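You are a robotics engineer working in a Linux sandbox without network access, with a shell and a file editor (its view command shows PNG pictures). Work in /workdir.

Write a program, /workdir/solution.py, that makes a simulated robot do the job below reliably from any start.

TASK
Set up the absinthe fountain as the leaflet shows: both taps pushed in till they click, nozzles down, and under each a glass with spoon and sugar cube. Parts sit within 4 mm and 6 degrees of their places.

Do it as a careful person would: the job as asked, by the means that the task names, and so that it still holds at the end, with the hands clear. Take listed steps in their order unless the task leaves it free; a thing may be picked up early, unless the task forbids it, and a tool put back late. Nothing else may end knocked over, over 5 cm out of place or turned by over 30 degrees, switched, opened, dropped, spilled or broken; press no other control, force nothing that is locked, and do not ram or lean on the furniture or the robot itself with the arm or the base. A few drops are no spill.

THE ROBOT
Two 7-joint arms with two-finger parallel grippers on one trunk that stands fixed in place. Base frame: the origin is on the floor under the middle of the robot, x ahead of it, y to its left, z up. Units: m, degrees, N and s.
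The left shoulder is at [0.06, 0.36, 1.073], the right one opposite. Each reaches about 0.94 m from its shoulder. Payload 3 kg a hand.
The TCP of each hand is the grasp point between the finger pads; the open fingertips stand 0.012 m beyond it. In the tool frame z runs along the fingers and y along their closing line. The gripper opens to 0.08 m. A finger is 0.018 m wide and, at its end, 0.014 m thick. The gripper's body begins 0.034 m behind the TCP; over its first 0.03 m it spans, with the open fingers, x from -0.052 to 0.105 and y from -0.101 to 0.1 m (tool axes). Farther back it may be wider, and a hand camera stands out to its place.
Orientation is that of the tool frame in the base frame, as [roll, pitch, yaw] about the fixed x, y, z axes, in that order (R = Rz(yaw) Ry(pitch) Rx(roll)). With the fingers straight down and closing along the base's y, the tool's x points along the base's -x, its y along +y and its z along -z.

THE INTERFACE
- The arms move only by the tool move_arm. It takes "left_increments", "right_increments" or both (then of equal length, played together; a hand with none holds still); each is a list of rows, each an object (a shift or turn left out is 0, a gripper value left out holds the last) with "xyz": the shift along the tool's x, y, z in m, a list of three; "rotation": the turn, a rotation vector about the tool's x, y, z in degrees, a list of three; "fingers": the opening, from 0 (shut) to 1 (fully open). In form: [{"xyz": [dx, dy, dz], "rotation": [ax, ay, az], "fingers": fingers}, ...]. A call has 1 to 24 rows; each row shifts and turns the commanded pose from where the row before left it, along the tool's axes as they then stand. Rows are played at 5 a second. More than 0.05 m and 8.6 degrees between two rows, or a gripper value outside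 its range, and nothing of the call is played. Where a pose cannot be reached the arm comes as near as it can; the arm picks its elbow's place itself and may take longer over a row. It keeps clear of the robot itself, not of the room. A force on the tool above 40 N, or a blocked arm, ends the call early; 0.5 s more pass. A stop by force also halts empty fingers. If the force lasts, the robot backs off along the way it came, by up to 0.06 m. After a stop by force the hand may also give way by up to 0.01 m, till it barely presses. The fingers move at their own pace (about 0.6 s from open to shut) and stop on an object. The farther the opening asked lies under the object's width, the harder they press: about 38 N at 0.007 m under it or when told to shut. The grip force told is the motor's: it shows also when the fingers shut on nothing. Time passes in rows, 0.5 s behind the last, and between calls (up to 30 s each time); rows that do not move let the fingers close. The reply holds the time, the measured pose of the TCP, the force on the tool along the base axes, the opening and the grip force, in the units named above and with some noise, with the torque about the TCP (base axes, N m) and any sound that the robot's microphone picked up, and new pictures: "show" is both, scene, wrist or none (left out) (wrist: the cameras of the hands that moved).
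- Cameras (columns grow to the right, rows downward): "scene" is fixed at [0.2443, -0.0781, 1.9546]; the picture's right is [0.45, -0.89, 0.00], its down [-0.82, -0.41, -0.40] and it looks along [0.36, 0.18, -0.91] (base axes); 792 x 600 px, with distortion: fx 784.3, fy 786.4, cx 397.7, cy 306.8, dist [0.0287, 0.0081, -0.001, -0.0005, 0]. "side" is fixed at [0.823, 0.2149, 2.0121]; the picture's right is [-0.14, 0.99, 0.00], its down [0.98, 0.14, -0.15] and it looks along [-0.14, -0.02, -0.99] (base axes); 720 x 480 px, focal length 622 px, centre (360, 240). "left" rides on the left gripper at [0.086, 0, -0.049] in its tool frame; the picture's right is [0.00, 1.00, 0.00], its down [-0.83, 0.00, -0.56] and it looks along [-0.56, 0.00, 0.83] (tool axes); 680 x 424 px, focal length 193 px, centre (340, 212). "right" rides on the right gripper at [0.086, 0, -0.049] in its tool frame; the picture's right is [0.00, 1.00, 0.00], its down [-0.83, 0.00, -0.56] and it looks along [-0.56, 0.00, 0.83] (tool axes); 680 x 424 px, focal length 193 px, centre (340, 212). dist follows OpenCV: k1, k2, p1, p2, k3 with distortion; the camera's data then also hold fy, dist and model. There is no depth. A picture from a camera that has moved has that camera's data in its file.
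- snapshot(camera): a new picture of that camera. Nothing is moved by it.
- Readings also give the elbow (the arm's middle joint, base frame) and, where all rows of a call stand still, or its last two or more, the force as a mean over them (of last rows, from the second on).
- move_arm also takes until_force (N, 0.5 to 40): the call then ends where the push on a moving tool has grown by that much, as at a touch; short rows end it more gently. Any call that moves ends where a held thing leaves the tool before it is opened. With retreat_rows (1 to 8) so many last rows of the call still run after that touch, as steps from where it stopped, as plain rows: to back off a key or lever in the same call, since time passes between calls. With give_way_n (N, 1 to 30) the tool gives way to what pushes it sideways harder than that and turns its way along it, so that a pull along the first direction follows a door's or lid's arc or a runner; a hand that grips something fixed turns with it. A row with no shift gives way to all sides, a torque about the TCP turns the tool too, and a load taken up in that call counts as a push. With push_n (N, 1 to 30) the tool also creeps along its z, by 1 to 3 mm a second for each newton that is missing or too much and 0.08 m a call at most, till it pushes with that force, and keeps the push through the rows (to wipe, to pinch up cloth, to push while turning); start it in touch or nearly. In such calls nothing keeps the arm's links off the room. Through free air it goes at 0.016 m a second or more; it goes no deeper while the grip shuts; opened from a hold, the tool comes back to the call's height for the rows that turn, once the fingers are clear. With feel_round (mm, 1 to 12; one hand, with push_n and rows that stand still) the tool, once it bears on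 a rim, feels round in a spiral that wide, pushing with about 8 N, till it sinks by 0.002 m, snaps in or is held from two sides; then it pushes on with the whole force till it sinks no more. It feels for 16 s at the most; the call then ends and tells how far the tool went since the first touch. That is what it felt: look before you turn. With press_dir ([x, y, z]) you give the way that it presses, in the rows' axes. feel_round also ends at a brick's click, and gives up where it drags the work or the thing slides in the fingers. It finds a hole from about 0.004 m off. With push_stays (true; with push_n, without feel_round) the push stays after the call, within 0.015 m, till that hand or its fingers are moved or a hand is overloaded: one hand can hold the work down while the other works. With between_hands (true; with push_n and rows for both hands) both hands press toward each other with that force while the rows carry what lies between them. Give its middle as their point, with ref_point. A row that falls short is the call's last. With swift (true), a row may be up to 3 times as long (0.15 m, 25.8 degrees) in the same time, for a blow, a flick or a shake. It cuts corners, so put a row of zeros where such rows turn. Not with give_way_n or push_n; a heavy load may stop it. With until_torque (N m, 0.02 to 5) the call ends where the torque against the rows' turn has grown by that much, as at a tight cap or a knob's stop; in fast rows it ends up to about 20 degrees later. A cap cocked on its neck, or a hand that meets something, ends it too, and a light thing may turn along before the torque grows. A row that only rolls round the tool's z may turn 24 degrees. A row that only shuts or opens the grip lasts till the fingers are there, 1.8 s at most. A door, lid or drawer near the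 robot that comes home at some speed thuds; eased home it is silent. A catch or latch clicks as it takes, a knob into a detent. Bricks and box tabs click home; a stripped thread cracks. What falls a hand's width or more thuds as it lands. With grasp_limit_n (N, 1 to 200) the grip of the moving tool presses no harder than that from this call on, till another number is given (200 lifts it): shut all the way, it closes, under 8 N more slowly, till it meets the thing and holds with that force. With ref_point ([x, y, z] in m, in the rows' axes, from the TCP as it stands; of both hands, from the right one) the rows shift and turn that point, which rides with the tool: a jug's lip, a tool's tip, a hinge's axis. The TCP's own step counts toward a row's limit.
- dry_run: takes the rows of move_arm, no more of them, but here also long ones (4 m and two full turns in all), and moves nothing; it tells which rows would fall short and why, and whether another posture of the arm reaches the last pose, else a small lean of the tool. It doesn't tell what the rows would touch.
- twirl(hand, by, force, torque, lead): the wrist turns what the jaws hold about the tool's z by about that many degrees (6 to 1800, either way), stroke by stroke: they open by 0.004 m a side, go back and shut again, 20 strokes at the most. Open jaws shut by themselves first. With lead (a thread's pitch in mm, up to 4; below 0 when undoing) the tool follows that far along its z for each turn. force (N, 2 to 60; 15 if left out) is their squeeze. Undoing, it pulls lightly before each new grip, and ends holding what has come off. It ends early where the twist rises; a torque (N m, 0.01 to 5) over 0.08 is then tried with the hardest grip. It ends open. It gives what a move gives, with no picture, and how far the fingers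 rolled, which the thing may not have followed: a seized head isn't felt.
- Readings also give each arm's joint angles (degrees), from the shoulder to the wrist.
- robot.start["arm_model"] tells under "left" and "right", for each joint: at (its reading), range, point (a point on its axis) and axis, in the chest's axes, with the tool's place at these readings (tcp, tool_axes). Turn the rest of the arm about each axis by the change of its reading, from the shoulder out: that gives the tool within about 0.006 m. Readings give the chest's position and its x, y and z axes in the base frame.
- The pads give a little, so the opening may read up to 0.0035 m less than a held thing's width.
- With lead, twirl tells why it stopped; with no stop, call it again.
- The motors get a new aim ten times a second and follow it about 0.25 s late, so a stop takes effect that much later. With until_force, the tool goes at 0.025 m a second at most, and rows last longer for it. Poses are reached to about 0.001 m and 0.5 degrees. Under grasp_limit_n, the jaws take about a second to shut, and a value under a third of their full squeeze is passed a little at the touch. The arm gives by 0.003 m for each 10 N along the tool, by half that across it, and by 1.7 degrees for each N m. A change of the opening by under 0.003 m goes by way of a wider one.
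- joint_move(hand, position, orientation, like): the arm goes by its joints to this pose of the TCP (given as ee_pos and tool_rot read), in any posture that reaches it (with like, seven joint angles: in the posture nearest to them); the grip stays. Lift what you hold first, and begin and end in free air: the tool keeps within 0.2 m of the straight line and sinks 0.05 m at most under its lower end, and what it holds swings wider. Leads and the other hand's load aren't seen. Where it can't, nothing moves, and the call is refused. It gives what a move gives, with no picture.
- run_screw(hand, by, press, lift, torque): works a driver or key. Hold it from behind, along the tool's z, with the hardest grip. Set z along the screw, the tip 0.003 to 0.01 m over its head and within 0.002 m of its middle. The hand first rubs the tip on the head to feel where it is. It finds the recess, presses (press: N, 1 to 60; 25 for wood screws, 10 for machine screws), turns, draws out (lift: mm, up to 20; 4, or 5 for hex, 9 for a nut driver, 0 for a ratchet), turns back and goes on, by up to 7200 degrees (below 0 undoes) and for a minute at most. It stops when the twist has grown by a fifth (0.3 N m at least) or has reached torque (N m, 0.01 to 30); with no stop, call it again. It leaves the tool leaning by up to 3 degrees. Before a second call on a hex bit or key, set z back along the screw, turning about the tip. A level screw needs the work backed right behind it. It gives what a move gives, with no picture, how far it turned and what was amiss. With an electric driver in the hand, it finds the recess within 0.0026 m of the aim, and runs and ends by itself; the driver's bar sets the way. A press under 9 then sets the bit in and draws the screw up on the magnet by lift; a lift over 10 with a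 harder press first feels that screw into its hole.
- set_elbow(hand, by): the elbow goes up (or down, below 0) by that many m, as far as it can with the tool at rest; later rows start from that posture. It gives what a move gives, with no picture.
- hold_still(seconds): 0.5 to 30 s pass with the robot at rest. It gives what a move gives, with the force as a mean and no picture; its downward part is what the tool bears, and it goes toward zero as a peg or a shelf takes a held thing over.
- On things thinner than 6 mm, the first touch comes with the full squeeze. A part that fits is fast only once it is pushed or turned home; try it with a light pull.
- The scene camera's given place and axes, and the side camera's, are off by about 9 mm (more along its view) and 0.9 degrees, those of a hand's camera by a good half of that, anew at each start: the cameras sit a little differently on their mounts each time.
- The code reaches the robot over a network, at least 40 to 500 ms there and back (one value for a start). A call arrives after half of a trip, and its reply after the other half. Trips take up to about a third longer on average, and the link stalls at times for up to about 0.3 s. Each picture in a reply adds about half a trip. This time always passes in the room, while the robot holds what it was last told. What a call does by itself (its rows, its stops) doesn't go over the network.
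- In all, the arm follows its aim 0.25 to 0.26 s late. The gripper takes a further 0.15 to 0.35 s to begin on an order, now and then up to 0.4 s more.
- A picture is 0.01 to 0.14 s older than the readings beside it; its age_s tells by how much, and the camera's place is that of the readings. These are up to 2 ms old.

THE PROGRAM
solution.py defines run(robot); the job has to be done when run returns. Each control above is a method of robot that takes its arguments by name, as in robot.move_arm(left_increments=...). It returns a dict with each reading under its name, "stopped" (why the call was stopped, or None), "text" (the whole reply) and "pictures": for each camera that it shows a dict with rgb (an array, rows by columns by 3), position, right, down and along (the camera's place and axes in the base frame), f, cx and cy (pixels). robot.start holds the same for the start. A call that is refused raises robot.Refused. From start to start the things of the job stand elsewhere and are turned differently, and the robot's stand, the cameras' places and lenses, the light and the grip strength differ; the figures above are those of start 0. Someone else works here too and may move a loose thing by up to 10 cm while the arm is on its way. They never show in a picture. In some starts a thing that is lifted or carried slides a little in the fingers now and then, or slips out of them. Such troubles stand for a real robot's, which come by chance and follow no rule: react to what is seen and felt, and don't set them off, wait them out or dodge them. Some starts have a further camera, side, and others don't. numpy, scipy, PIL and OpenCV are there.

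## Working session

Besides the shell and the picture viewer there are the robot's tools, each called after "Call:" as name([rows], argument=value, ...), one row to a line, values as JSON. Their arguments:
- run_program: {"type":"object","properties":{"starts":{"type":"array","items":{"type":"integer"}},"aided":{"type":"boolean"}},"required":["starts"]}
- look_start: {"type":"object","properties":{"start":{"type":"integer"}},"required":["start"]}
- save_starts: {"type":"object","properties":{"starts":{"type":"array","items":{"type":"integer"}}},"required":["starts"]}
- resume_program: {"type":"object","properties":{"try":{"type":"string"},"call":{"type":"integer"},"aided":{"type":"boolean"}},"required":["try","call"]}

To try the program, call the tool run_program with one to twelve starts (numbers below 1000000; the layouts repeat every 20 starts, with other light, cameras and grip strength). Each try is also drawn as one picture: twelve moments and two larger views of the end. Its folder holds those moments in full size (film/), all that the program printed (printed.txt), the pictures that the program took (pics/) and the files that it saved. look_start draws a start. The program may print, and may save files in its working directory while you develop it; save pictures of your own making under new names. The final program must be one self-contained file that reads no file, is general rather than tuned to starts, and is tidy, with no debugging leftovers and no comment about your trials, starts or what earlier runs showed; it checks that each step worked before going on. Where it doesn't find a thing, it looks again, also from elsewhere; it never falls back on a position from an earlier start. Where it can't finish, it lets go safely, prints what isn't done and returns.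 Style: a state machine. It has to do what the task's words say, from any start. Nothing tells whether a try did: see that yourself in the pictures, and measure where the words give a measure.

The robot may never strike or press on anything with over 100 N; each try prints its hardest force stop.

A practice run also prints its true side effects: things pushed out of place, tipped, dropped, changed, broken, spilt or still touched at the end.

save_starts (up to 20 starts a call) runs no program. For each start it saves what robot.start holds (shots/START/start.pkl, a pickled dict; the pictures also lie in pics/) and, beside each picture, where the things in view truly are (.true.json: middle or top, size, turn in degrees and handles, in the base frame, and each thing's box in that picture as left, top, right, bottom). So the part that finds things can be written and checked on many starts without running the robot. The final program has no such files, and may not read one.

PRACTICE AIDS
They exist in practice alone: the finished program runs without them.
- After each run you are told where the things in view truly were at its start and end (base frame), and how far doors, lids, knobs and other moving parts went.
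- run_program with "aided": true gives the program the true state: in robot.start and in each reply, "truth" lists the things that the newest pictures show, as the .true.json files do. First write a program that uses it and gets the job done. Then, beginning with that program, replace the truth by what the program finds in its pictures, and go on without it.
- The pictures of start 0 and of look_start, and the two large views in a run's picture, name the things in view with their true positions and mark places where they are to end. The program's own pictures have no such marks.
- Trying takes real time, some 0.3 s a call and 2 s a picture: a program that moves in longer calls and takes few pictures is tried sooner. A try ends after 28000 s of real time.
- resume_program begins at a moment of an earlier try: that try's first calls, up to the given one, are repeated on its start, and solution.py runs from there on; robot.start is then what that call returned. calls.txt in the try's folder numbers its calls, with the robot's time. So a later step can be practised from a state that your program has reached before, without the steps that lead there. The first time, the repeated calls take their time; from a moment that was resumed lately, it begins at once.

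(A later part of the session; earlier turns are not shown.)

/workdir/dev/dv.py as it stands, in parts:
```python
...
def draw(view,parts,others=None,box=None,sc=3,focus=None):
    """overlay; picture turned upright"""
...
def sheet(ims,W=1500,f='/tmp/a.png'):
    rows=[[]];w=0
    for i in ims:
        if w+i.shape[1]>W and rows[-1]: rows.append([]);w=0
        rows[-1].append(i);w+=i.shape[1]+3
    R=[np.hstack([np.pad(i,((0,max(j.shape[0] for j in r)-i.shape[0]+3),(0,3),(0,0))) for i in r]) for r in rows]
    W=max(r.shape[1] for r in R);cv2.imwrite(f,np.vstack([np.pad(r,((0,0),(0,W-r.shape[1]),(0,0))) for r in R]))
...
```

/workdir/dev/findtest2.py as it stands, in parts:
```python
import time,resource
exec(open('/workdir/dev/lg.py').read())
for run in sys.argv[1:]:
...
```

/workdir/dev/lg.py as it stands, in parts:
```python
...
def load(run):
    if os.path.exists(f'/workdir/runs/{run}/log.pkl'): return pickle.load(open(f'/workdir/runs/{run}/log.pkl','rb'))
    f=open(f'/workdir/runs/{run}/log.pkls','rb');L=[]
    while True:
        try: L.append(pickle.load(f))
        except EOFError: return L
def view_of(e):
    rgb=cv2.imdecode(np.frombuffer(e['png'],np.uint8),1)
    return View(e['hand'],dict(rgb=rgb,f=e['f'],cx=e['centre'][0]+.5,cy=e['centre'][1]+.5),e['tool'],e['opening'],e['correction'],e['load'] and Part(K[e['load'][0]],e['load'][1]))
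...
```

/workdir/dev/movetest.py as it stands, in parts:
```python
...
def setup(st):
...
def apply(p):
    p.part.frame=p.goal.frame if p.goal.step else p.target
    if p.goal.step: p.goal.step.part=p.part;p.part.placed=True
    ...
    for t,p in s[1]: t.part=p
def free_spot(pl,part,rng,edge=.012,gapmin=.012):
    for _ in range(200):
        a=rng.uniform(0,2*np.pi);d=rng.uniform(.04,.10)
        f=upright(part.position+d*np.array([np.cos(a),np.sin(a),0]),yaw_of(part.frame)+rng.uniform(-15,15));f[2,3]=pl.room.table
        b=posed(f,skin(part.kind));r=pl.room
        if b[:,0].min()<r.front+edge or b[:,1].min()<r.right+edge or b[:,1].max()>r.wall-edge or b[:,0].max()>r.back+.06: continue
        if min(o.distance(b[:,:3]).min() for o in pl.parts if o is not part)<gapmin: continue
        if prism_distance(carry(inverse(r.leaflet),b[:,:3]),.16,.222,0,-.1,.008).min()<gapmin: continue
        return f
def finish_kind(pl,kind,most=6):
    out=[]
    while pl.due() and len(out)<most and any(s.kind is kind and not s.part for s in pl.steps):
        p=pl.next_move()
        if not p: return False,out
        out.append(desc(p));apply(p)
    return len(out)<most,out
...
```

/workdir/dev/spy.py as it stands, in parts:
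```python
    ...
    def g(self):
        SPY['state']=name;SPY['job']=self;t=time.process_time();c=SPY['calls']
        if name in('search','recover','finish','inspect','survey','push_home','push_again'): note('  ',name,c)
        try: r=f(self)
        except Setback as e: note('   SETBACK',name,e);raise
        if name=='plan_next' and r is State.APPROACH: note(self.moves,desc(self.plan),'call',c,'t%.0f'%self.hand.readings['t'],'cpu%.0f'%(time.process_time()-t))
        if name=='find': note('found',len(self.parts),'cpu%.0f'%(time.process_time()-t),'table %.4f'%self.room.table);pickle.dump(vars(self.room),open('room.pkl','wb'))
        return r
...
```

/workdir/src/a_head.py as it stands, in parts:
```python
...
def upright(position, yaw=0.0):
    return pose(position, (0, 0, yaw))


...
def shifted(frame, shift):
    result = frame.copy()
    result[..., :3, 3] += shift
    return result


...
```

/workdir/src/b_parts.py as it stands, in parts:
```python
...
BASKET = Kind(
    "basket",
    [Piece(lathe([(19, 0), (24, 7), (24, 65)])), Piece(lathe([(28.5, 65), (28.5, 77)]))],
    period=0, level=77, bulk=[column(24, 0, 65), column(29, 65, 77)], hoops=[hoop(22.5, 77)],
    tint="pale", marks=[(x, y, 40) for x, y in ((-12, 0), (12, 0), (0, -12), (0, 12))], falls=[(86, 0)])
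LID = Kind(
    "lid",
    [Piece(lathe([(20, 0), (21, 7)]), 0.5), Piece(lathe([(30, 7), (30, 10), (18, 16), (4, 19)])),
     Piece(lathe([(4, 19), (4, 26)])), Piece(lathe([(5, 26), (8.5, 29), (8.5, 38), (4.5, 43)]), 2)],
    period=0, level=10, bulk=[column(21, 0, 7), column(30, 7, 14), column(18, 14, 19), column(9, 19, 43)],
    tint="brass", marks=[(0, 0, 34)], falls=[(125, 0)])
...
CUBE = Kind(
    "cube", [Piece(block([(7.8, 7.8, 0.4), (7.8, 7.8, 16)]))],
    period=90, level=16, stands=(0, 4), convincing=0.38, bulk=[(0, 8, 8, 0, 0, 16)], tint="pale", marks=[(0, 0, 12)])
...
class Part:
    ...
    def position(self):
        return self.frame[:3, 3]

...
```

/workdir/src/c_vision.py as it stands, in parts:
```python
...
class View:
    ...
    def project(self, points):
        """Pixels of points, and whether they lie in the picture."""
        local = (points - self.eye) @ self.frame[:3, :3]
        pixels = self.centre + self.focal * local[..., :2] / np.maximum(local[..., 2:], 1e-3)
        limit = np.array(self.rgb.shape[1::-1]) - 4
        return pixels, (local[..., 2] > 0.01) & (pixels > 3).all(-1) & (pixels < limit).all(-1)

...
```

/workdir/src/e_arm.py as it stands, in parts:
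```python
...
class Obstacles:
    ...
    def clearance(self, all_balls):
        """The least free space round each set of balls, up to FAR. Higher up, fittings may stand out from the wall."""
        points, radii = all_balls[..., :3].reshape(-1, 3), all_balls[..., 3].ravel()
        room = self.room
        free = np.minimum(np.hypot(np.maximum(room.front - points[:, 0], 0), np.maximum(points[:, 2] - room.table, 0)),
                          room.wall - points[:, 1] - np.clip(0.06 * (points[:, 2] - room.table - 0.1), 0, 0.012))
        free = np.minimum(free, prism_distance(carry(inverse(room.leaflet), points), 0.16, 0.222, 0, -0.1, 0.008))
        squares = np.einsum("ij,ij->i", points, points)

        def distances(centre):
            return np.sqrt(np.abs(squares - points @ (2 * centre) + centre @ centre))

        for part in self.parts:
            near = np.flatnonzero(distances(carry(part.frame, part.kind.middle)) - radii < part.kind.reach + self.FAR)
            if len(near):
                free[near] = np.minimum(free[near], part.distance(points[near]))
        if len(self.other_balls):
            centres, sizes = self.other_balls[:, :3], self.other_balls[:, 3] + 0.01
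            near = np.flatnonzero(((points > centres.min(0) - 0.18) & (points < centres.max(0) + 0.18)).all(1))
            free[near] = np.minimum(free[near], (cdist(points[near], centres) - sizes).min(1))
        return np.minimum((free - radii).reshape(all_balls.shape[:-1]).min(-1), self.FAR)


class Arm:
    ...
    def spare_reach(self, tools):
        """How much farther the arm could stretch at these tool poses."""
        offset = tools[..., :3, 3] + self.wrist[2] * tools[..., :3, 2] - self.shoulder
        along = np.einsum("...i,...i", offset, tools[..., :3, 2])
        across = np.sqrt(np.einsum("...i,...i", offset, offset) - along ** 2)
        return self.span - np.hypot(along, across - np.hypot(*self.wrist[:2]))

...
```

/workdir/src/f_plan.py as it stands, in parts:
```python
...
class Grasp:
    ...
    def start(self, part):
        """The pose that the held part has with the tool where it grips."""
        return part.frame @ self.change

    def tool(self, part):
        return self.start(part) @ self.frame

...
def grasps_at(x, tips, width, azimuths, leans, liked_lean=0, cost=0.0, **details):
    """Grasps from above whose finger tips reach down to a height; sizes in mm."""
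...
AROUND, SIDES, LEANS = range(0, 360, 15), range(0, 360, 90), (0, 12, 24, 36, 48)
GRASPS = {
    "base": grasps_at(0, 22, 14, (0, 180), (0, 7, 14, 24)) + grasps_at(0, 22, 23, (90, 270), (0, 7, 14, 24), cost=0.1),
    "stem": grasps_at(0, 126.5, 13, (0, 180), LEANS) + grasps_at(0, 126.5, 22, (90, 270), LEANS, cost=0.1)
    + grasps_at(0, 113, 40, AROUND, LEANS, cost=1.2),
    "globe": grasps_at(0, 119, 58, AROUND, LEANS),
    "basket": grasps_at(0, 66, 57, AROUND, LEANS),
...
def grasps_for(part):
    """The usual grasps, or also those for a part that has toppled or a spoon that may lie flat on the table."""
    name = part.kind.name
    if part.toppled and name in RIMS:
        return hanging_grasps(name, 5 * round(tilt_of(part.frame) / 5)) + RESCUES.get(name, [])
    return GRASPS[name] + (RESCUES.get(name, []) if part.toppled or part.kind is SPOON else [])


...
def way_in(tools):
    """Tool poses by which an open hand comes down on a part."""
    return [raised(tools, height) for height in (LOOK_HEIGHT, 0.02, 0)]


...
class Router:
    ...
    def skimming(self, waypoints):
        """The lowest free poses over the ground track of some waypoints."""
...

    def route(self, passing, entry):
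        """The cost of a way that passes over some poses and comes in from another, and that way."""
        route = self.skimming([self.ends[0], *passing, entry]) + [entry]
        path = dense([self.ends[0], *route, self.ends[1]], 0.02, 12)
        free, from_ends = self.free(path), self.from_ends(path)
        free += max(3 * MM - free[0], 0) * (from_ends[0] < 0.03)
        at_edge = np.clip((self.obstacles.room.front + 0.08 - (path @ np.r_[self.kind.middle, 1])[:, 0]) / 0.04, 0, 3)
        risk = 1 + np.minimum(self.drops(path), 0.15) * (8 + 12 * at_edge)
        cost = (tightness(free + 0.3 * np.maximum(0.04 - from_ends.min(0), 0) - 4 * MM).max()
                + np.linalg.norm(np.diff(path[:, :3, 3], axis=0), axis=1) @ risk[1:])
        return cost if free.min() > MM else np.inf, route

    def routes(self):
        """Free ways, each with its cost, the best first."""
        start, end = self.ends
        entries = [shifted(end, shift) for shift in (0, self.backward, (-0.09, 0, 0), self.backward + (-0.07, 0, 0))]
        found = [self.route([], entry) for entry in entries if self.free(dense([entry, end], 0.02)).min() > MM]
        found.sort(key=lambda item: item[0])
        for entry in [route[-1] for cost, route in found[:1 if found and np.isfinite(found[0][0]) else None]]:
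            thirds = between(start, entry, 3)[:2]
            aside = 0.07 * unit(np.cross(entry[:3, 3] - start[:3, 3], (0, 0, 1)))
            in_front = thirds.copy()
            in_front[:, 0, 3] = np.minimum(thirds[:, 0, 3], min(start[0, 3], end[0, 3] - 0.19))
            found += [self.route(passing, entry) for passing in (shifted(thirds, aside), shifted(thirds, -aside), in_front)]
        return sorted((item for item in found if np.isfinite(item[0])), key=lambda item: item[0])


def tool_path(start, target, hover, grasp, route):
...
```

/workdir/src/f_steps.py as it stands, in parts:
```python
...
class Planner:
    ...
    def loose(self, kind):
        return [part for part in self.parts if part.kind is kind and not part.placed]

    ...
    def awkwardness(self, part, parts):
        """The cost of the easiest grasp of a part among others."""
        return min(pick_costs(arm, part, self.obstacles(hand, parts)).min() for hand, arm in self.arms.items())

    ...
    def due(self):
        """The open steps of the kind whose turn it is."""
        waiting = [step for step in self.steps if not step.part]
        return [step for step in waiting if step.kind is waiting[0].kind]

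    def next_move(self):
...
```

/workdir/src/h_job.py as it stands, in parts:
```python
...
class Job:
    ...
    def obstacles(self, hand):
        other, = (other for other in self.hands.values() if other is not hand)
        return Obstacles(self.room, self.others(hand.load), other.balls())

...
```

```bash
cd /workdir; export OMP_NUM_THREADS=1 OPENBLAS_NUM_THREADS=1; python - <<'E'
p='src/e_arm.py';s=open(p).read()
s=s.replace("np.clip(0.06 * (points[:, 2] - room.table - 0.1), 0, 0.012)","np.clip(0.12 * (points[:, 2] - room.table - 0.25), 0, 0.012)")
open(p,'w').write(s)
p='src/f_plan.py';s=open(p).read()
s=s.replace('''    def route(self, passing, entry):
        """The cost of a way that passes over some poses and comes in from another, and that way."""
        route = self.skimming([self.ends[0], *passing, entry]) + [entry]
''','''    def route(self, passing, entry, off_wall=0.0):
        """The cost of a way that draws off the wall, passes over some poses and comes in from another, and that way."""
        first = shifted(self.ends[0], (0, -off_wall, 0))
        route = [first] * bool(off_wall) + self.skimming([first, *passing, entry]) + [entry]
''')
s=s.replace('''in_front)]
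        return sorted(''','''in_front)]
            if start[1, 3] > self.obstacles.room.wall - 0.12:
                found += [self.route([], entry, off_wall) for off_wall in (0.02, 0.06)]
        return sorted(''')
open(p,'w').write(s)
E
cat > /tmp/a.py <<'E'
exec(open('/workdir/dev/movetest.py').read())
if len(sys.argv)>1:
  for n,(t,w) in dict(lid=(22,17),basket=(66,57),globe=(119,58)).items(): GRASPS[n]+=grasps_at(0,t,w,AROUND,(60,72))
for st,kind,xy in [(1,LID,(.757,.535)),(1,LID,(.757,.548)),(1,LID,(.6,.548)),(3,BASKET,(.795,.686)),(3,LID,(.93,.58)),(3,LID,(.935,.56)),(3,LID,(.94,.56))]:
    pl=setup(st)
    while pl.due()[0].kind is not kind: apply(pl.next_move())
    part=pl.loose(kind)[0];part.frame=upright((*xy,pl.room.table))
    T=np.array([g.tool(part) for g in grasps_for(part)]);sp=pl.arms['left'].spare_reach(np.stack(way_in(T),1)).min(1).max()
    print(st,kind.name,xy,'%.3f'%sp,pl.awkwardness(part,pl.parts),finish_kind(pl,kind),flush=True)
E
python /tmp/a.py > /tmp/m1.txt & python /tmp/a.py 1; wait; cat /tmp/m1.txt
```

```text
1 lid (0.757, 0.535) 0.167 0.37166110509676087 (True, ['lid:L24(75>30)2.9'])
1 lid (0.757, 0.548) 0.164 0.37166110509676087 (True, ['lid:L36(75>60)3.1'])
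1 lid (0.6, 0.548) 0.301 0.37166110509676087 (True, ['lid:L36(75>60)3.6'])
3 basket (0.795, 0.686) 0.101 0.2779244503414693 (True, ['bask:L24(75>79)3.9'])
3 lid (0.93, 0.58) -0.001 inf (False, [])
3 lid (0.935, 0.56) -0.001 inf (False, [])
3 lid (0.94, 0.56) -0.006 inf (False, [])
1 lid (0.757, 0.535) 0.167 0.37166110509676087 (True, ['lid:L24(75>30)2.9'])
1 lid (0.757, 0.548) 0.164 0.37166110509676087 (True, ['lid:L36(75>60)3.1'])
1 lid (0.6, 0.548) 0.301 0.37166110509676087 (True, ['lid:L36(75>60)3.6'])
3 basket (0.795, 0.686) 0.101 0.2804603624589778 (True, ['bask:L24(75>79)3.9'])
3 lid (0.93, 0.58) -0.001 inf (False, [])
3 lid (0.935, 0.56) -0.001 inf (False, [])
3 lid (0.94, 0.56) -0.006 inf (False, [])
```

```bash
cd /workdir; export OMP_NUM_THREADS=1 OPENBLAS_NUM_THREADS=1; python - <<'E'
p='dev/movetest.py';s=open(p).read()
s=s.replace("        return f\ndef finish_kind","        if min(np.linalg.norm(f[:3,3]+(0,0,GRASPS[part.kind.name][0].frame[2,3])-a.shoulder) for a in pl.arms.values())>.935: continue\n        return f\ndef finish_kind")
s=s.replace("edge=.012,gapmin=.012","edge=.005,gapmin=.012")
open(p,'w').write(s)
E
nohup python dev/movetest.py 2 3 0 2 4 6 8 10 12 14 16 18 > /tmp/m1.txt 2>&1 &
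nohup python dev/movetest.py 2 3 1 3 5 7 9 11 13 15 17 19 > /tmp/m2.txt 2>&1 &
grep -v "held" runs/030_start87/trace.txt | sed -n 1,95p | cut -c1-150
```

```text
   survey 0
found 16 cpu60 table 0.7405
1 base@0.79,0.25>0.78,0.27:L0(89>84)1.2 call 34 t63 cpu2
     measure base 2 m0.39 d [-0.2 -0.1  0. ] -0.1 
     stop 57 row 9 (left hand): asked; th [] [ -0.2  -0.4 -11.1]
     lower 0.1
     measure base 2 m0.41 d [0.3 0.1 0. ] 0.3 
2 stem@0.83,0.64>0.78,0.27:L24(54>-6)2.6 call 63 t137 cpu3
     measure stem 2 m0.48 d [0.  0.3 0. ] -2.9 
     measure base 2 m0.37 d [ 0.2 -0.3  0. ] 0.1 
     stop 92 row 3 (left hand): asked; th [] [-0.1 -0.6 -1.8]
     lower 0.1
     measure stem 2 m0.50 d [-0.9  0.5  0. ] 0.0 
3 globe@0.77,0.49>0.78,0.27:L0(6>-21)1.6 call 98 t200 cpu2
     measure globe 2 m0.36 d [0.2 0.9 0. ] -0.0 
     measure stem 2 m0.29 d [ 1.  -0.8  0. ] 0.0 
     stop 122 row 11 (left hand): asked; t [] [ 0.4  1.2 -2.8]
     lower 18.5
     stop 129 row 11 (left hand): asked; t [] [-1.7 -0.4 -2.8]
     lower 18.4
     stop 136 row 7 (left hand): asked; th [] [ 0.5 -0.2 -4. ]
     lower 23.1
     stop 143 row 12 (left hand): asked; t [] [ 0.6  0.5 -1.4]
     lower 18.6
     stop 150 row 11 (left hand): asked; t [] [ 0.3  0.5 -2. ]
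     lower 18.4
     stop 157 row 10 (left hand): asked; t [] [-0.2 -0.2 -2.6]
     lower 18.1
     stop 164 row 11 (left hand): asked; t [] [ 1.7 -0.6 -2. ]
     lower 17.9
     stop 171 row 11 (left hand): asked; t [] [ 0.5  1.8 -2.6]
     lower 18.2
     stop 178 row 20 (left hand): asked; t [] [ 0.1  0.6 -2.7]
     lower 3.5
     measure globe 2 m0.38 d [-0.5  0.3  0. ] -2.5 
     measure globe 5 m0.40 d [-0.5  0.2  0. ] -2.7 
4 globe@0.78,0.27>0.78,0.27:L0(82>84)0.8 call 191 t341 cpu1
     measure globe 2 m0.46 d [ 0.1 -0.   0. ] -0.4 
   recover 211
     measure globe 2 m0.43 d [-0.9  0.1  0. ] -2.8 
     measure globe 5 m0.42 d [-1.   0.2  0. ] -2.7 
5 globe@0.78,0.27>0.78,0.27:L0(-38>-36)0.8 call 228 t400 cpu1
     measure globe 2 m0.41 d [-0.2  0.3  0. ] -0.0 
     measure stem 2 m0.14 d [0. 0. 0.] 0.0 
   SETBACK aim the stem is not seen where it was
   recover 251
     stop 259 row 19 (left hand): asked; t [] [ 0.1  0.5 -2.1]
     lower 0.6
   search 261
     measure base 3 m0.40 d [0.  0.2 0. ] 0.1 
     measure globe 3 m0.28 d [ 0.7 -0.2  0. ] -0.6 
     measure stem 3 m0.42 d [-0.5  0.6  0. ] 0.0 
6 globe@0.78,0.27>0.78,0.27:L0(-174>-171)0.8 call 292 t508 cpu1
     measure globe 2 m0.36 d [-0.1  0.2  0. ] 1.4 
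     measure stem 2 m0.11 d [0. 0. 0.] 0.0 
     stop 322 row 23 (left hand): asked; t [] [ 0.  -0.4 -2.4]
     lower 0.7
     measure globe 2 m0.35 d [ 0.2 -0.3  0. ] 0.3 
7 basket@0.62,0.43>0.78,0.27:L0(-60>-65)2.0 call 328 t565 cpu2
     measure basket 2 m0.51 d [-0.3  0.8  0. ] 0.0 
   SETBACK grip the basket is not in the fingers
   recover 343
8 basket@0.62,0.44>0.78,0.27:L0(60>55)2.7 call 346 t594 cpu2
     measure basket 2 m0.03 d [0. 0. 0.] 0.0 
   search 354
     measure tap 3 m0.43 d [-0.8  1.2  0. ] 1.6 
9 basket@0.71,0.48>0.78,0.27:L0(-90>-95)2.1 call 362 t621 cpu2
     measure basket 2 m0.46 d [0.6 0.9 0. ] 0.0 
     measure globe 2 m0.46 d [-0.4  0.1  0. ] -0.0 
     stop 395 row 5 (left hand): asked; th [] [-0.7  0.2 -0.1]
     lower 0.2
     measure basket 2 m0.49 d [-0.4 -0.8  0. ] 0.0 
10 lid@0.64,0.61>0.78,0.27:L0(60>55)2.1 call 401 t699 cpu2
     measure lid 2 m0.51 d [-0.3 -0.7  0. ] 0.0 
     measure basket 2 m0.43 d [-0.4 -0.9  0. ] 0.0 
     stop 434 row 17 (left hand): asked; t [] [0.9 1.1 0.4]
     lower -0.9
     measure lid 2 m0.59 d [ 0.2 -0.6  0. ] 0.0 
11 right glass@0.81,-0.11>0.77,0.17:R48(30>39)2.8 call 440 t764 cpu7
     measure glass 2 m0.33 d [-0.7 -0.2  0. ] 0.0 
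     slide 5.8 mm 0.3 deg 
     measure base 2 m0.30 d [-0.5  0.5  0. ] -0.1 
     stop 469 row 13 (right hand): asked;  [] [-1.2 -0.1  0.1]
     lower 1.9
     measure glass 2 m0.35 d [ 6.6 -1.2  1.4] -0.0 
     measure glass 5 m0.34 d [ 6.8 -1.4  1.3] 0.0 
12 right glass@0.78,0.17>0.77,0.17:L37(72>69)1.7 call 491 t860 cpu9
     measure glass 2 m0.39 d [ 0.2 -0.2  0. ] 0.2 
     measure base 2 m0.38 d [ 0.6 -0.   0. ] -0.2 
     stop 521 row 13 (left hand): asked; t [] [-0.4  0.6  0.2]
     lower -0.4
     measure glass 2 m0.39 d [-1.  -0.7  0. ] 0.0 
13 left glass@0.83,-0.01>0.79,0.36:L36(-45>-66)3.2 call 527 t927 cpu2
     measure glass 2 m0.38 d [-0.3  0.5  0. ] 0.0 
     measure base 2 m0.36 d [-0.3 -1.1  0. ] 0.3 
```

```bash
cd /workdir; grep -v "held\|stop .*asked" runs/030_start80/trace.txt | sed -n 3,110p | cut -c1-130
```

```text
1 stem@0.90,0.59>0.76,0.23:L36(3>-5)2.7 call 34 t68 cpu3
     measure stem 2 m0.34 d [-0.7  0.2  0. ] 3.7 
   SETBACK carry the stem is not in the fingers
   recover 51
   search 54
2 stem@0.90,0.59>0.76,0.23:L36(-179>175)3.2 call 61 t145 cpu3
     measure stem 2 m0.36 d [ 1.1 -0.2  0. ] 3.7 
     measure base 2 m0.31 d [-0. -0.  0.] 0.1 
     lower 0.2
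     measure stem 2 m0.48 d [-0.2 -0.4  0. ] 0.0 
3 globe@0.75,0.48>0.76,0.23:L0(-95>-65)2.0 call 99 t244 cpu2
     measure globe 2 m0.37 d [-0.1  2.   0. ] -0.3 
     measure stem 2 m0.23 d [0.2 0.2 0. ] 0.0 
     lower 0.2
     measure globe 2 m0.38 d [-0.9  0.3  0. ] 0.1 
4 basket@0.63,0.39>0.76,0.23:L0(-165>-170)2.6 call 131 t308 cpu2
     measure basket 2 m0.41 d [0.7 0.7 0. ] 0.0 
     measure globe 2 m0.30 d [ 0.6 -0.6  0. ] -0.1 
     lower 0.3
     measure basket 2 m0.42 d [ 0.7 -0.4  0. ] 0.0 
5 lid@0.74,0.64>0.76,0.23:L0(60>55)2.6 call 174 t391 cpu1
     measure lid 2 m0.40 d [-0.8  0.9  0. ] 0.0 
   SETBACK carry the lid is not in the fingers
   recover 195
   search 198
6 lid@0.74,0.64>0.76,0.23:L0(75>85)2.1 call 208 t449 cpu2
     measure lid 2 m0.40 d [-0.  -0.4  0. ] 0.0 
     measure basket 2 m0.42 d [-0.7 -0.6  0. ] 0.0 
     lower -1.0
     measure lid 2 m0.50 d [ 1.  -0.3  0. ] 0.0 
7 right glass@0.89,-0.17>0.75,0.13:R36(45>70)2.8 call 242 t531 cpu4
     measure glass 2 m0.39 d [ 0.7 -0.5  0. ] 0.0 
     slide 3.3 mm 2.0 deg 
     measure base 2 m0.30 d [0.5 1.1 0. ] -0.3 
     lower 1.0
     measure glass 2 m0.39 d [ 5.  -0.5  1.2] -0.0 
     measure glass 5 m0.35 d [ 4.9 -0.5  1.2] -0.0 
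8 right glass@0.76,0.13>0.75,0.14:R37(73>70)1.6 call 293 t633 cpu43
     measure glass 2 m0.38 d [ 0.2 -0.2  0. ] -1.3 
     measure base 2 m0.35 d [0.1 0.  0. ] 0.1 
     lower -0.1
     measure glass 2 m0.38 d [-0.  -0.6  0. ] 0.0 
9 left glass@0.84,-0.01>0.77,0.33:L36(-30>-50)3.5 call 327 t717 cpu2
     REFUSED joint_move it found no way there; nothing moved [ 19.6  13.6 -19.3  78.5  37.8  30.3 -28. ] [33.38206779662556, 38.04
     measure glass 2 m0.30 d [-0.2  1.   0. ] 0.0 
     measure base 2 m0.29 d [-0.1 -1.3  0. ] 0.2 
     lower -0.1
     measure glass 2 m0.30 d [0.4 0.2 0. ] 0.0 
10 left spoon@0.62,0.00>0.77,0.33:L10(14>-5)4.0 call 364 t796 cpu6
     measure spoon 2 m0.53 d [-0.8  0.3  0. ] -0.1 
     measure glass 2 m0.26 d [-0.4 -1.8  0. ] 0.0 
     lower -0.5
     measure spoon 2 m0.49 d [-2.8  0.2  0. ] 0.1 
     measure spoon 5 m0.52 d [-2.3  0.3  0. ] 0.2 
11 right spoon@0.64,-0.06>0.75,0.13:L10(14>-5)3.2 call 414 t898 cpu2
     measure spoon 2 m0.51 d [-1.   0.6  0. ] 0.1 
     measure glass 2 m0.21 d [-3.   0.1  0. ] 0.0 
     lower -1.3
     measure spoon 2 m0.46 d [ 0.9 -0.4  0. ] 0.3 
12 right cube@0.79,-0.12>0.76,0.13:R48(-101>-95)3.6 call 453 t968 cpu9
     measure cube 2 m0.55 d [0.5 0.1 0. ] 2.3 
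     measure spoon 2 m0.63 d [ 0.3 -0.3  0. ] -0.1 
     lower -0.5
     measure cube 2 m0.19 d [-3.2  0.3  0. ] 4.5 
     measure cube 5 m0.26 d [-0.6  0.4  0. ] 0.7 
13 left cube@0.57,-0.21>0.77,0.33:L48(74>85)5.5 call 502 t1072 cpu3
     measure cube 2 m0.48 d [-0.6 -0.   0. ] -0.4 
     measure spoon 2 m0.51 d [ 0.7 -0.6  0. ] 0.0 
     lower -0.4
     measure cube 2 m0.16 d [0. 0. 0.] 0.0 
     measure cube 5 m0.17 d [-0.5 -7.4  0. ] 7.0 
14 left cube@0.77,0.32>0.77,0.33:L36(-88>-95)2.1 call 550 t1169 cpu1
     measure cube 2 m0.21 d [0.8 5.6 0. ] -5.3 
     measure spoon 2 m0.24 d [0.4 2.1 0. ] -1.0 
     lower -0.4
     measure cube 2 m0.39 d [0.4 3.  0. ] 3.2 
     measure cube 5 m0.36 d [0.3 2.6 0. ] 1.8 
15 right tap@0.60,0.13>0.75,0.13:L24(-3>85)2.7 call 596 t1250 cpu5
     measure tap 2 m0.35 d [-1.1  0.5  0. ] 1.2 
     measure globe 3 m0.28 d [-0.2 -0.6  0. ] 0.8 
   push_home 624
     press True [3.8 0.4 1.9]
     measure tap 2 m0.31 d [-1.5  0.8  0. ] 0.0 
16 left tap@0.61,0.23>0.77,0.33:L24(-4>-94)2.7 call 640 t1330 cpu2
     measure tap 2 m0.32 d [-1.3  0.5  0. ] 1.2 
     measure globe 3 m0.29 d [0.6 1.7 0. ] -0.1 
   push_home 674
     press True [1.6 0.1 1.6]
     measure tap 2 m0.29 d [-0.1 -0.   0. ] 0.0 
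   inspect 690
     measure spoon 4 m0.38 d [ 0.8 -0.1  0. ] -0.0 
     measure spoon 4 m0.39 d [ 0.8 -0.2  0. ] -0.3 
     measure cube 4 m0.26 d [-0.4 -0.5  0. ] -6.7 
     measure cube 4 m0.35 d [0.6 0.3 0. ] 0.4 
   finish 707
cpu 245.067813355 calls 710 wall 2271.339284181595 MB 401 t 1457.1
```

```bash
cd /workdir; grep -v "held\|stop .*asked" runs/030_start83/trace.txt | sed -n '/cube@/,$p' | cut -c1-130 | head -50;  grep -v "held\|stop .*asked" runs/030_start86/trace.txt | sed -n '/cube@/,$p' | cut -c1-130 | head -32
```

```text
1 ~cube@0.85,0.25>0.55,-0.17:L12(-173>-176)2.6 call 34 t58 cpu12
     measure cube 2 m0.42 d [ 1.  -0.2  0. ] -1.9 
     lower -0.1
     measure cube 2 m0.38 d [ 0.7 -0.4  0. ] 0.1 
2 stem@0.67,0.43>0.73,0.22:L0(-162>-176)1.4 call 64 t136 cpu4
     measure stem 2 m0.48 d [ 0.8 -0.   0. ] 0.1 
     measure base 2 m0.33 d [-0.2 -0.4  0. ] 0.0 
     lower 0.1
     measure stem 2 m0.44 d [0.2 0.3 0. ] 0.0 
3 globe@0.79,0.47>0.73,0.22:L0(-62>4)2.3 call 99 t190 cpu2
     measure globe 2 m0.35 d [0.4 0.9 0. ] -0.3 
     measure stem 2 m0.36 d [-0.9  0.5  0. ] 0.0 
     lower -0.0
     measure globe 2 m0.36 d [0.1 0.2 0. ] 0.3 
4 basket@0.71,0.66>0.73,0.22:L12(75>79)2.5 call 133 t241 cpu1
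     measure basket 2 m0.03 d [0. 0. 0.] 0.0 
   search 140
5 basket@0.67,0.61>0.73,0.22:L0(-150>-146)2.1 call 150 t269 cpu2
     measure basket 2 m0.44 d [0.8 0.4 0. ] 0.0 
     measure globe 2 m0.33 d [ 1.  -0.1  0. ] -0.3 
     lower -0.1
     measure basket 2 m0.49 d [0.3 0.  0. ] 0.0 
6 lid@0.92,0.55>0.73,0.22:L48(-165>-161)4.3 call 191 t346 cpu1
     measure lid 2 m0.39 d [ 0.8 -0.3  0. ] 0.0 
     measure basket 2 m0.57 d [ 0.9 -0.   0. ] 0.0 
     lower -1.0
     measure lid 2 m0.43 d [ 0.5 -0.8  0. ] 0.0 
7 right glass@0.77,-0.05>0.74,0.12:R36(75>79)1.7 call 231 t401 cpu8
     measure glass 2 m0.36 d [0.8 0.3 0. ] 0.0 
     measure base 2 m0.32 d [1.  1.5 0. ] -0.2 
     lower -0.1
     measure glass 2 m0.36 d [ 0.6 -0.4  0. ] 0.0 
8 left glass@0.61,-0.22>0.73,0.32:L36(-60>-56)3.2 call 269 t459 cpu2
     measure glass 2 m0.26 d [0.2 0.3 0. ] 0.0 
     measure base 2 m0.33 d [-0.2 -2.5  0. ] 0.3 
     lower 0.1
     measure glass 2 m0.32 d [-1.  -0.6  0. ] 0.0 
9 left spoon@0.63,0.01>0.72,0.31:L10(-5>4)3.9 call 305 t519 cpu5
     measure spoon 2 m0.53 d [-0.2  0.1  0. ] -0.2 
     measure glass 2 m0.28 d [-0.4 -0.5  0. ] 0.0 
     lower -1.6
     measure spoon 2 m0.44 d [1.3 0.2 0. ] 0.3 
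10 right spoon@0.62,-0.05>0.74,0.12:L10(-5>4)3.2 call 345 t583 cpu1
     measure spoon 2 m0.54 d [0.4 0.3 0. ] 0.0 
     measure glass 2 m0.25 d [-2.1  0.2  0. ] 0.0 
     lower -5.0
     measure spoon 2 m0.48 d [0.7 1.1 0. ] -0.1 
11 right cube@0.55,-0.17>0.74,0.12:R48(-86>-86)3.5 call 375 t627 cpu21
     measure cube 2 m0.49 d [-0.9  0.9  0. ] -1.7 
     measure spoon 2 m0.54 d [-0.1  1.   0. ] 0.1 
12 right cube@0.88,-0.11>0.79,0.03:R48(-124>-96)4.9 call 403 t685 cpu3
     measure cube 2 m0.52 d [0.9 0.4 0. ] -1.9 
     measure spoon 2 m0.59 d [-2.4  0.8  0. ] 0.1 
     lower -0.6
     measure cube 2 m0.10 d [0. 0. 0.] 0.0 
     measure cube 5 m0.40 d [0.2 8.  0. ] -1.9 
13 right cube@0.79,0.04>0.79,0.03:R36(82>84)2.2 call 450 t765 cpu5
     measure cube 2 m0.45 d [ 1.1 -0.8  0. ] 2.5 
     measure spoon 2 m0.36 d [-2.1 -1.   0. ] 0.2 
     lower -0.2
     measure cube 2 m0.38 d [0.6 0.4 0. ] 1.9 
14 ~cube@0.67,0.07>0.58,-0.14:L36(166>174)3.6 call 482 t811 cpu16
     measure cube 2 m0.41 d [0.4 0.3 0. ] 1.3 
     lower 0.2
     measure cube 2 m0.49 d [0.2 0.1 0. ] 0.5 
15 left cube@0.58,-0.14>0.81,0.23:L24(-95>-96)4.3 call 516 t877 cpu2
     measure cube 2 m0.37 d [-0.6  0.5  0. ] -0.4 
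     measure spoon 2 m0.37 d [0.3 0.5 0. ] -0.1 
     lower -0.2
     measure cube 2 m0.46 d [-0.  -0.1  0. ] 1.8 
16 left tap@0.56,0.13>0.81,0.23:L24(6>-96)3.2 call 555 t938 cpu8
     measure tap 2 m0.38 d [-0.2  0.5  0. ] 2.5 
     measure globe 3 m0.32 d [0.4 0.8 0. ] 0.2 
   push_home 586
      596  ['heard: snap'] [0.8 4.7 2.3]
     press True [5.7 0.4 3.2]
     measure tap 2 m0.38 d [-0.1 -0.7  0. ] 0.0 
17 right tap@0.57,0.04>0.79,0.03:R36(8>84)3.3 call 602 t1011 cpu2
     measure tap 2 m0.44 d [-1.1 -0.1  0. ] 0.4 
     measure globe 3 m0.24 d [ 0.3 -0.2  0. ] 1.1 
   push_home 633
     press True [ 2.8 -0.   2.3]
```

```bash
cd /workdir; export OMP_NUM_THREADS=1 OPENBLAS_NUM_THREADS=1; grep -v "stop .*asked" runs/030_start83/trace.txt | sed -n '/^11 right cube@/,/tap@/p' | cut -c1-130 | head -50; cat > /tmp/c.py <<'E'
exec(open('/workdir/dev/lg.py').read())
ims=[]
for run,mv in (('030_start80',13),('030_start86',12),('030_start83',int(sys.argv[1]))):
    L=[e for e in load(run) if e['move']==mv and e['state'] in('grip','aim','check')][:5]
    for e in L:
        v=view_of(e);p=v.load or Part(CUBE,e['part'][1])
        c=v.project(p.position[None]+(0,0,.008))[0][0].astype(int);box=np.r_[c-45,c+45]
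        im=draw(v,[p],box=box,sc=3.2);cv2.putText(im,e['state'],(3,14),0,.5,(0,255,0));ims.append(im)
sheet(ims,1480)
E
python /tmp/c.py 11
```

```text
11 right cube@0.55,-0.17>0.74,0.12:R48(-86>-86)3.5 call 375 t627 cpu21
     measure cube 2 m0.49 d [-0.9  0.9  0. ] -1.7 
     held cube w15.5 
     held cube w15.5 
     held cube w15.5 
     measure spoon 2 m0.54 d [-0.1  1.   0. ] 0.1 
     lower -0.5
     measure cube 2 m0.07 d [0. 0. 0.] 0.0 
     measure cube 5 m0.12 d [0. 0. 0.] 0.0 
   search 422
     measure base 3 m0.31 d [-0.3  1.7  0. ] -0.0 
12 right cube@0.74,0.12>0.74,0.12:R36(96>94)2.5 call 435 t749 cpu18
     measure cube 2 m0.48 d [-0.2  0.7  0. ] 0.7 
     held cube w15.3 
     held cube w15.3 
     held cube w15.3 
     measure spoon 2 m0.34 d [ 0.1 -0.3  0. ] 0.7 
     lower -0.4
     measure cube 2 m0.41 d [ 0.3 -0.4  0. ] 0.8 
13 left cube@0.56,-0.11>0.73,0.32:L36(-8>-86)5.0 call 463 t805 cpu7
     measure cube 2 m0.49 d [ 0.2 -0.1  0. ] 0.4 
     held cube w15.4 
     held cube w15.4 
     held cube w15.4 
     measure spoon 2 m0.32 d [ 0.3 -0.2  0. ] -0.7 
     lower -0.2
     measure cube 2 m0.50 d [0.2 0.5 0. ] 1.0 
14 left tap@0.57,0.21>0.73,0.32:L18(8>-86)3.0 call 499 t871 cpu7
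```

View /tmp/a.png

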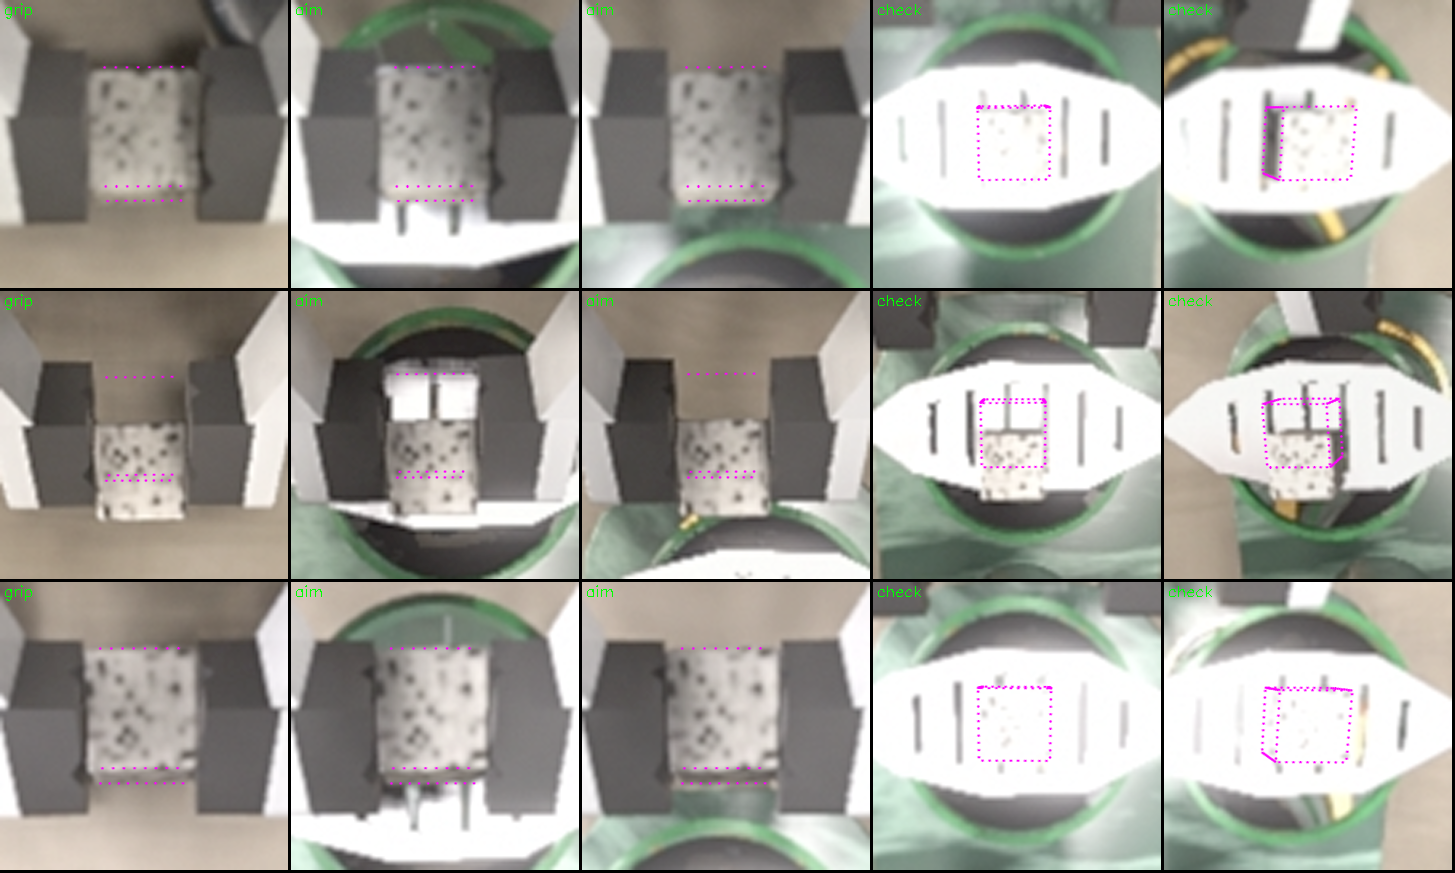

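```bash
cd /workdir; export OMP_NUM_THREADS=1 OPENBLAS_NUM_THREADS=1; grep -B3 -A6 "slide" runs/030_start84/trace.txt | cut -c1-110 | head -24; grep -c slide runs/030_start8*/trace.txt; cat > /tmp/c.py <<'E'
exec(open('/workdir/dev/lg.py').read())
ims=[]
for run,mv in (('030_start87',11),('030_start80',7)):
    L=[e for e in load(run) if e['move']==mv and e['state'] in('grip','aim')][:3]
    for e in L:
        v=view_of(e);p=v.load
        c=v.project(p.position[None]+(0,0,.07))[0][0].astype(int);box=np.r_[c-(95,105),c+(95,85)];box[1]=max(box[1],0)
        im=draw(v,[p],box=box,sc=2.55);cv2.putText(im,e['state'],(3,14),0,.5,(0,255,0));ims.append(im)
sheet(ims,1480)
E
python /tmp/c.py; cat /tmp/m1.txt /tmp/m2.txt | cut -c1-200
```

```text
     held globe w58.8 
     held globe w58.1 
     held globe w58.1 
     slide 3.0 mm 0.2 deg 
     measure stem 2 m0.34 d [ 0.4 -0.5  0. ] 0.0 
     stop 142 row 22 (left hand): asked; t [] [ 0.3  0.  -2.4]
     lower 0.5
     measure globe 2 m0.36 d [0.4 0.4 0. ] -0.1 
4 basket@0.62,0.58>0.75,0.17:L0(60>59)2.3 call 148 t247 cpu2
     measure basket 2 m0.44 d [-0.8 -0.   0. ] 0.0 
--
     held glass w59.2 
     held glass w58.4 
     held glass w58.4 
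     slide 2.4 mm 0.8 deg 
     measure base 2 m0.34 d [ 0.1 -1.9  0. ] 0.1 
     stop 319 row 11 (left hand): asked; t [] [-0.3  0.4  0.4]
     lower 1.5
     measure glass 2 m0.36 d [ 3.6 -2.   1. ] 0.0 
     measure glass 5 m0.34 d [ 3.5 -1.9  1.1] 0.0 
9 left glass@0.76,0.26>0.75,0.26:L37(-109>-106)1.5 call 335 t535 cpu1
--
     measure globe 3 m0.30 d [0.5 1.7 0. ] 0.2 
   push_home 560
runs/030_start80/trace.txt:1
runs/030_start81/trace.txt:0
runs/030_start82/trace.txt:0
runs/030_start83/trace.txt:2
runs/030_start84/trace.txt:3
runs/030_start85/trace.txt:0
runs/030_start86/trace.txt:0
runs/030_start87/trace.txt:1
```

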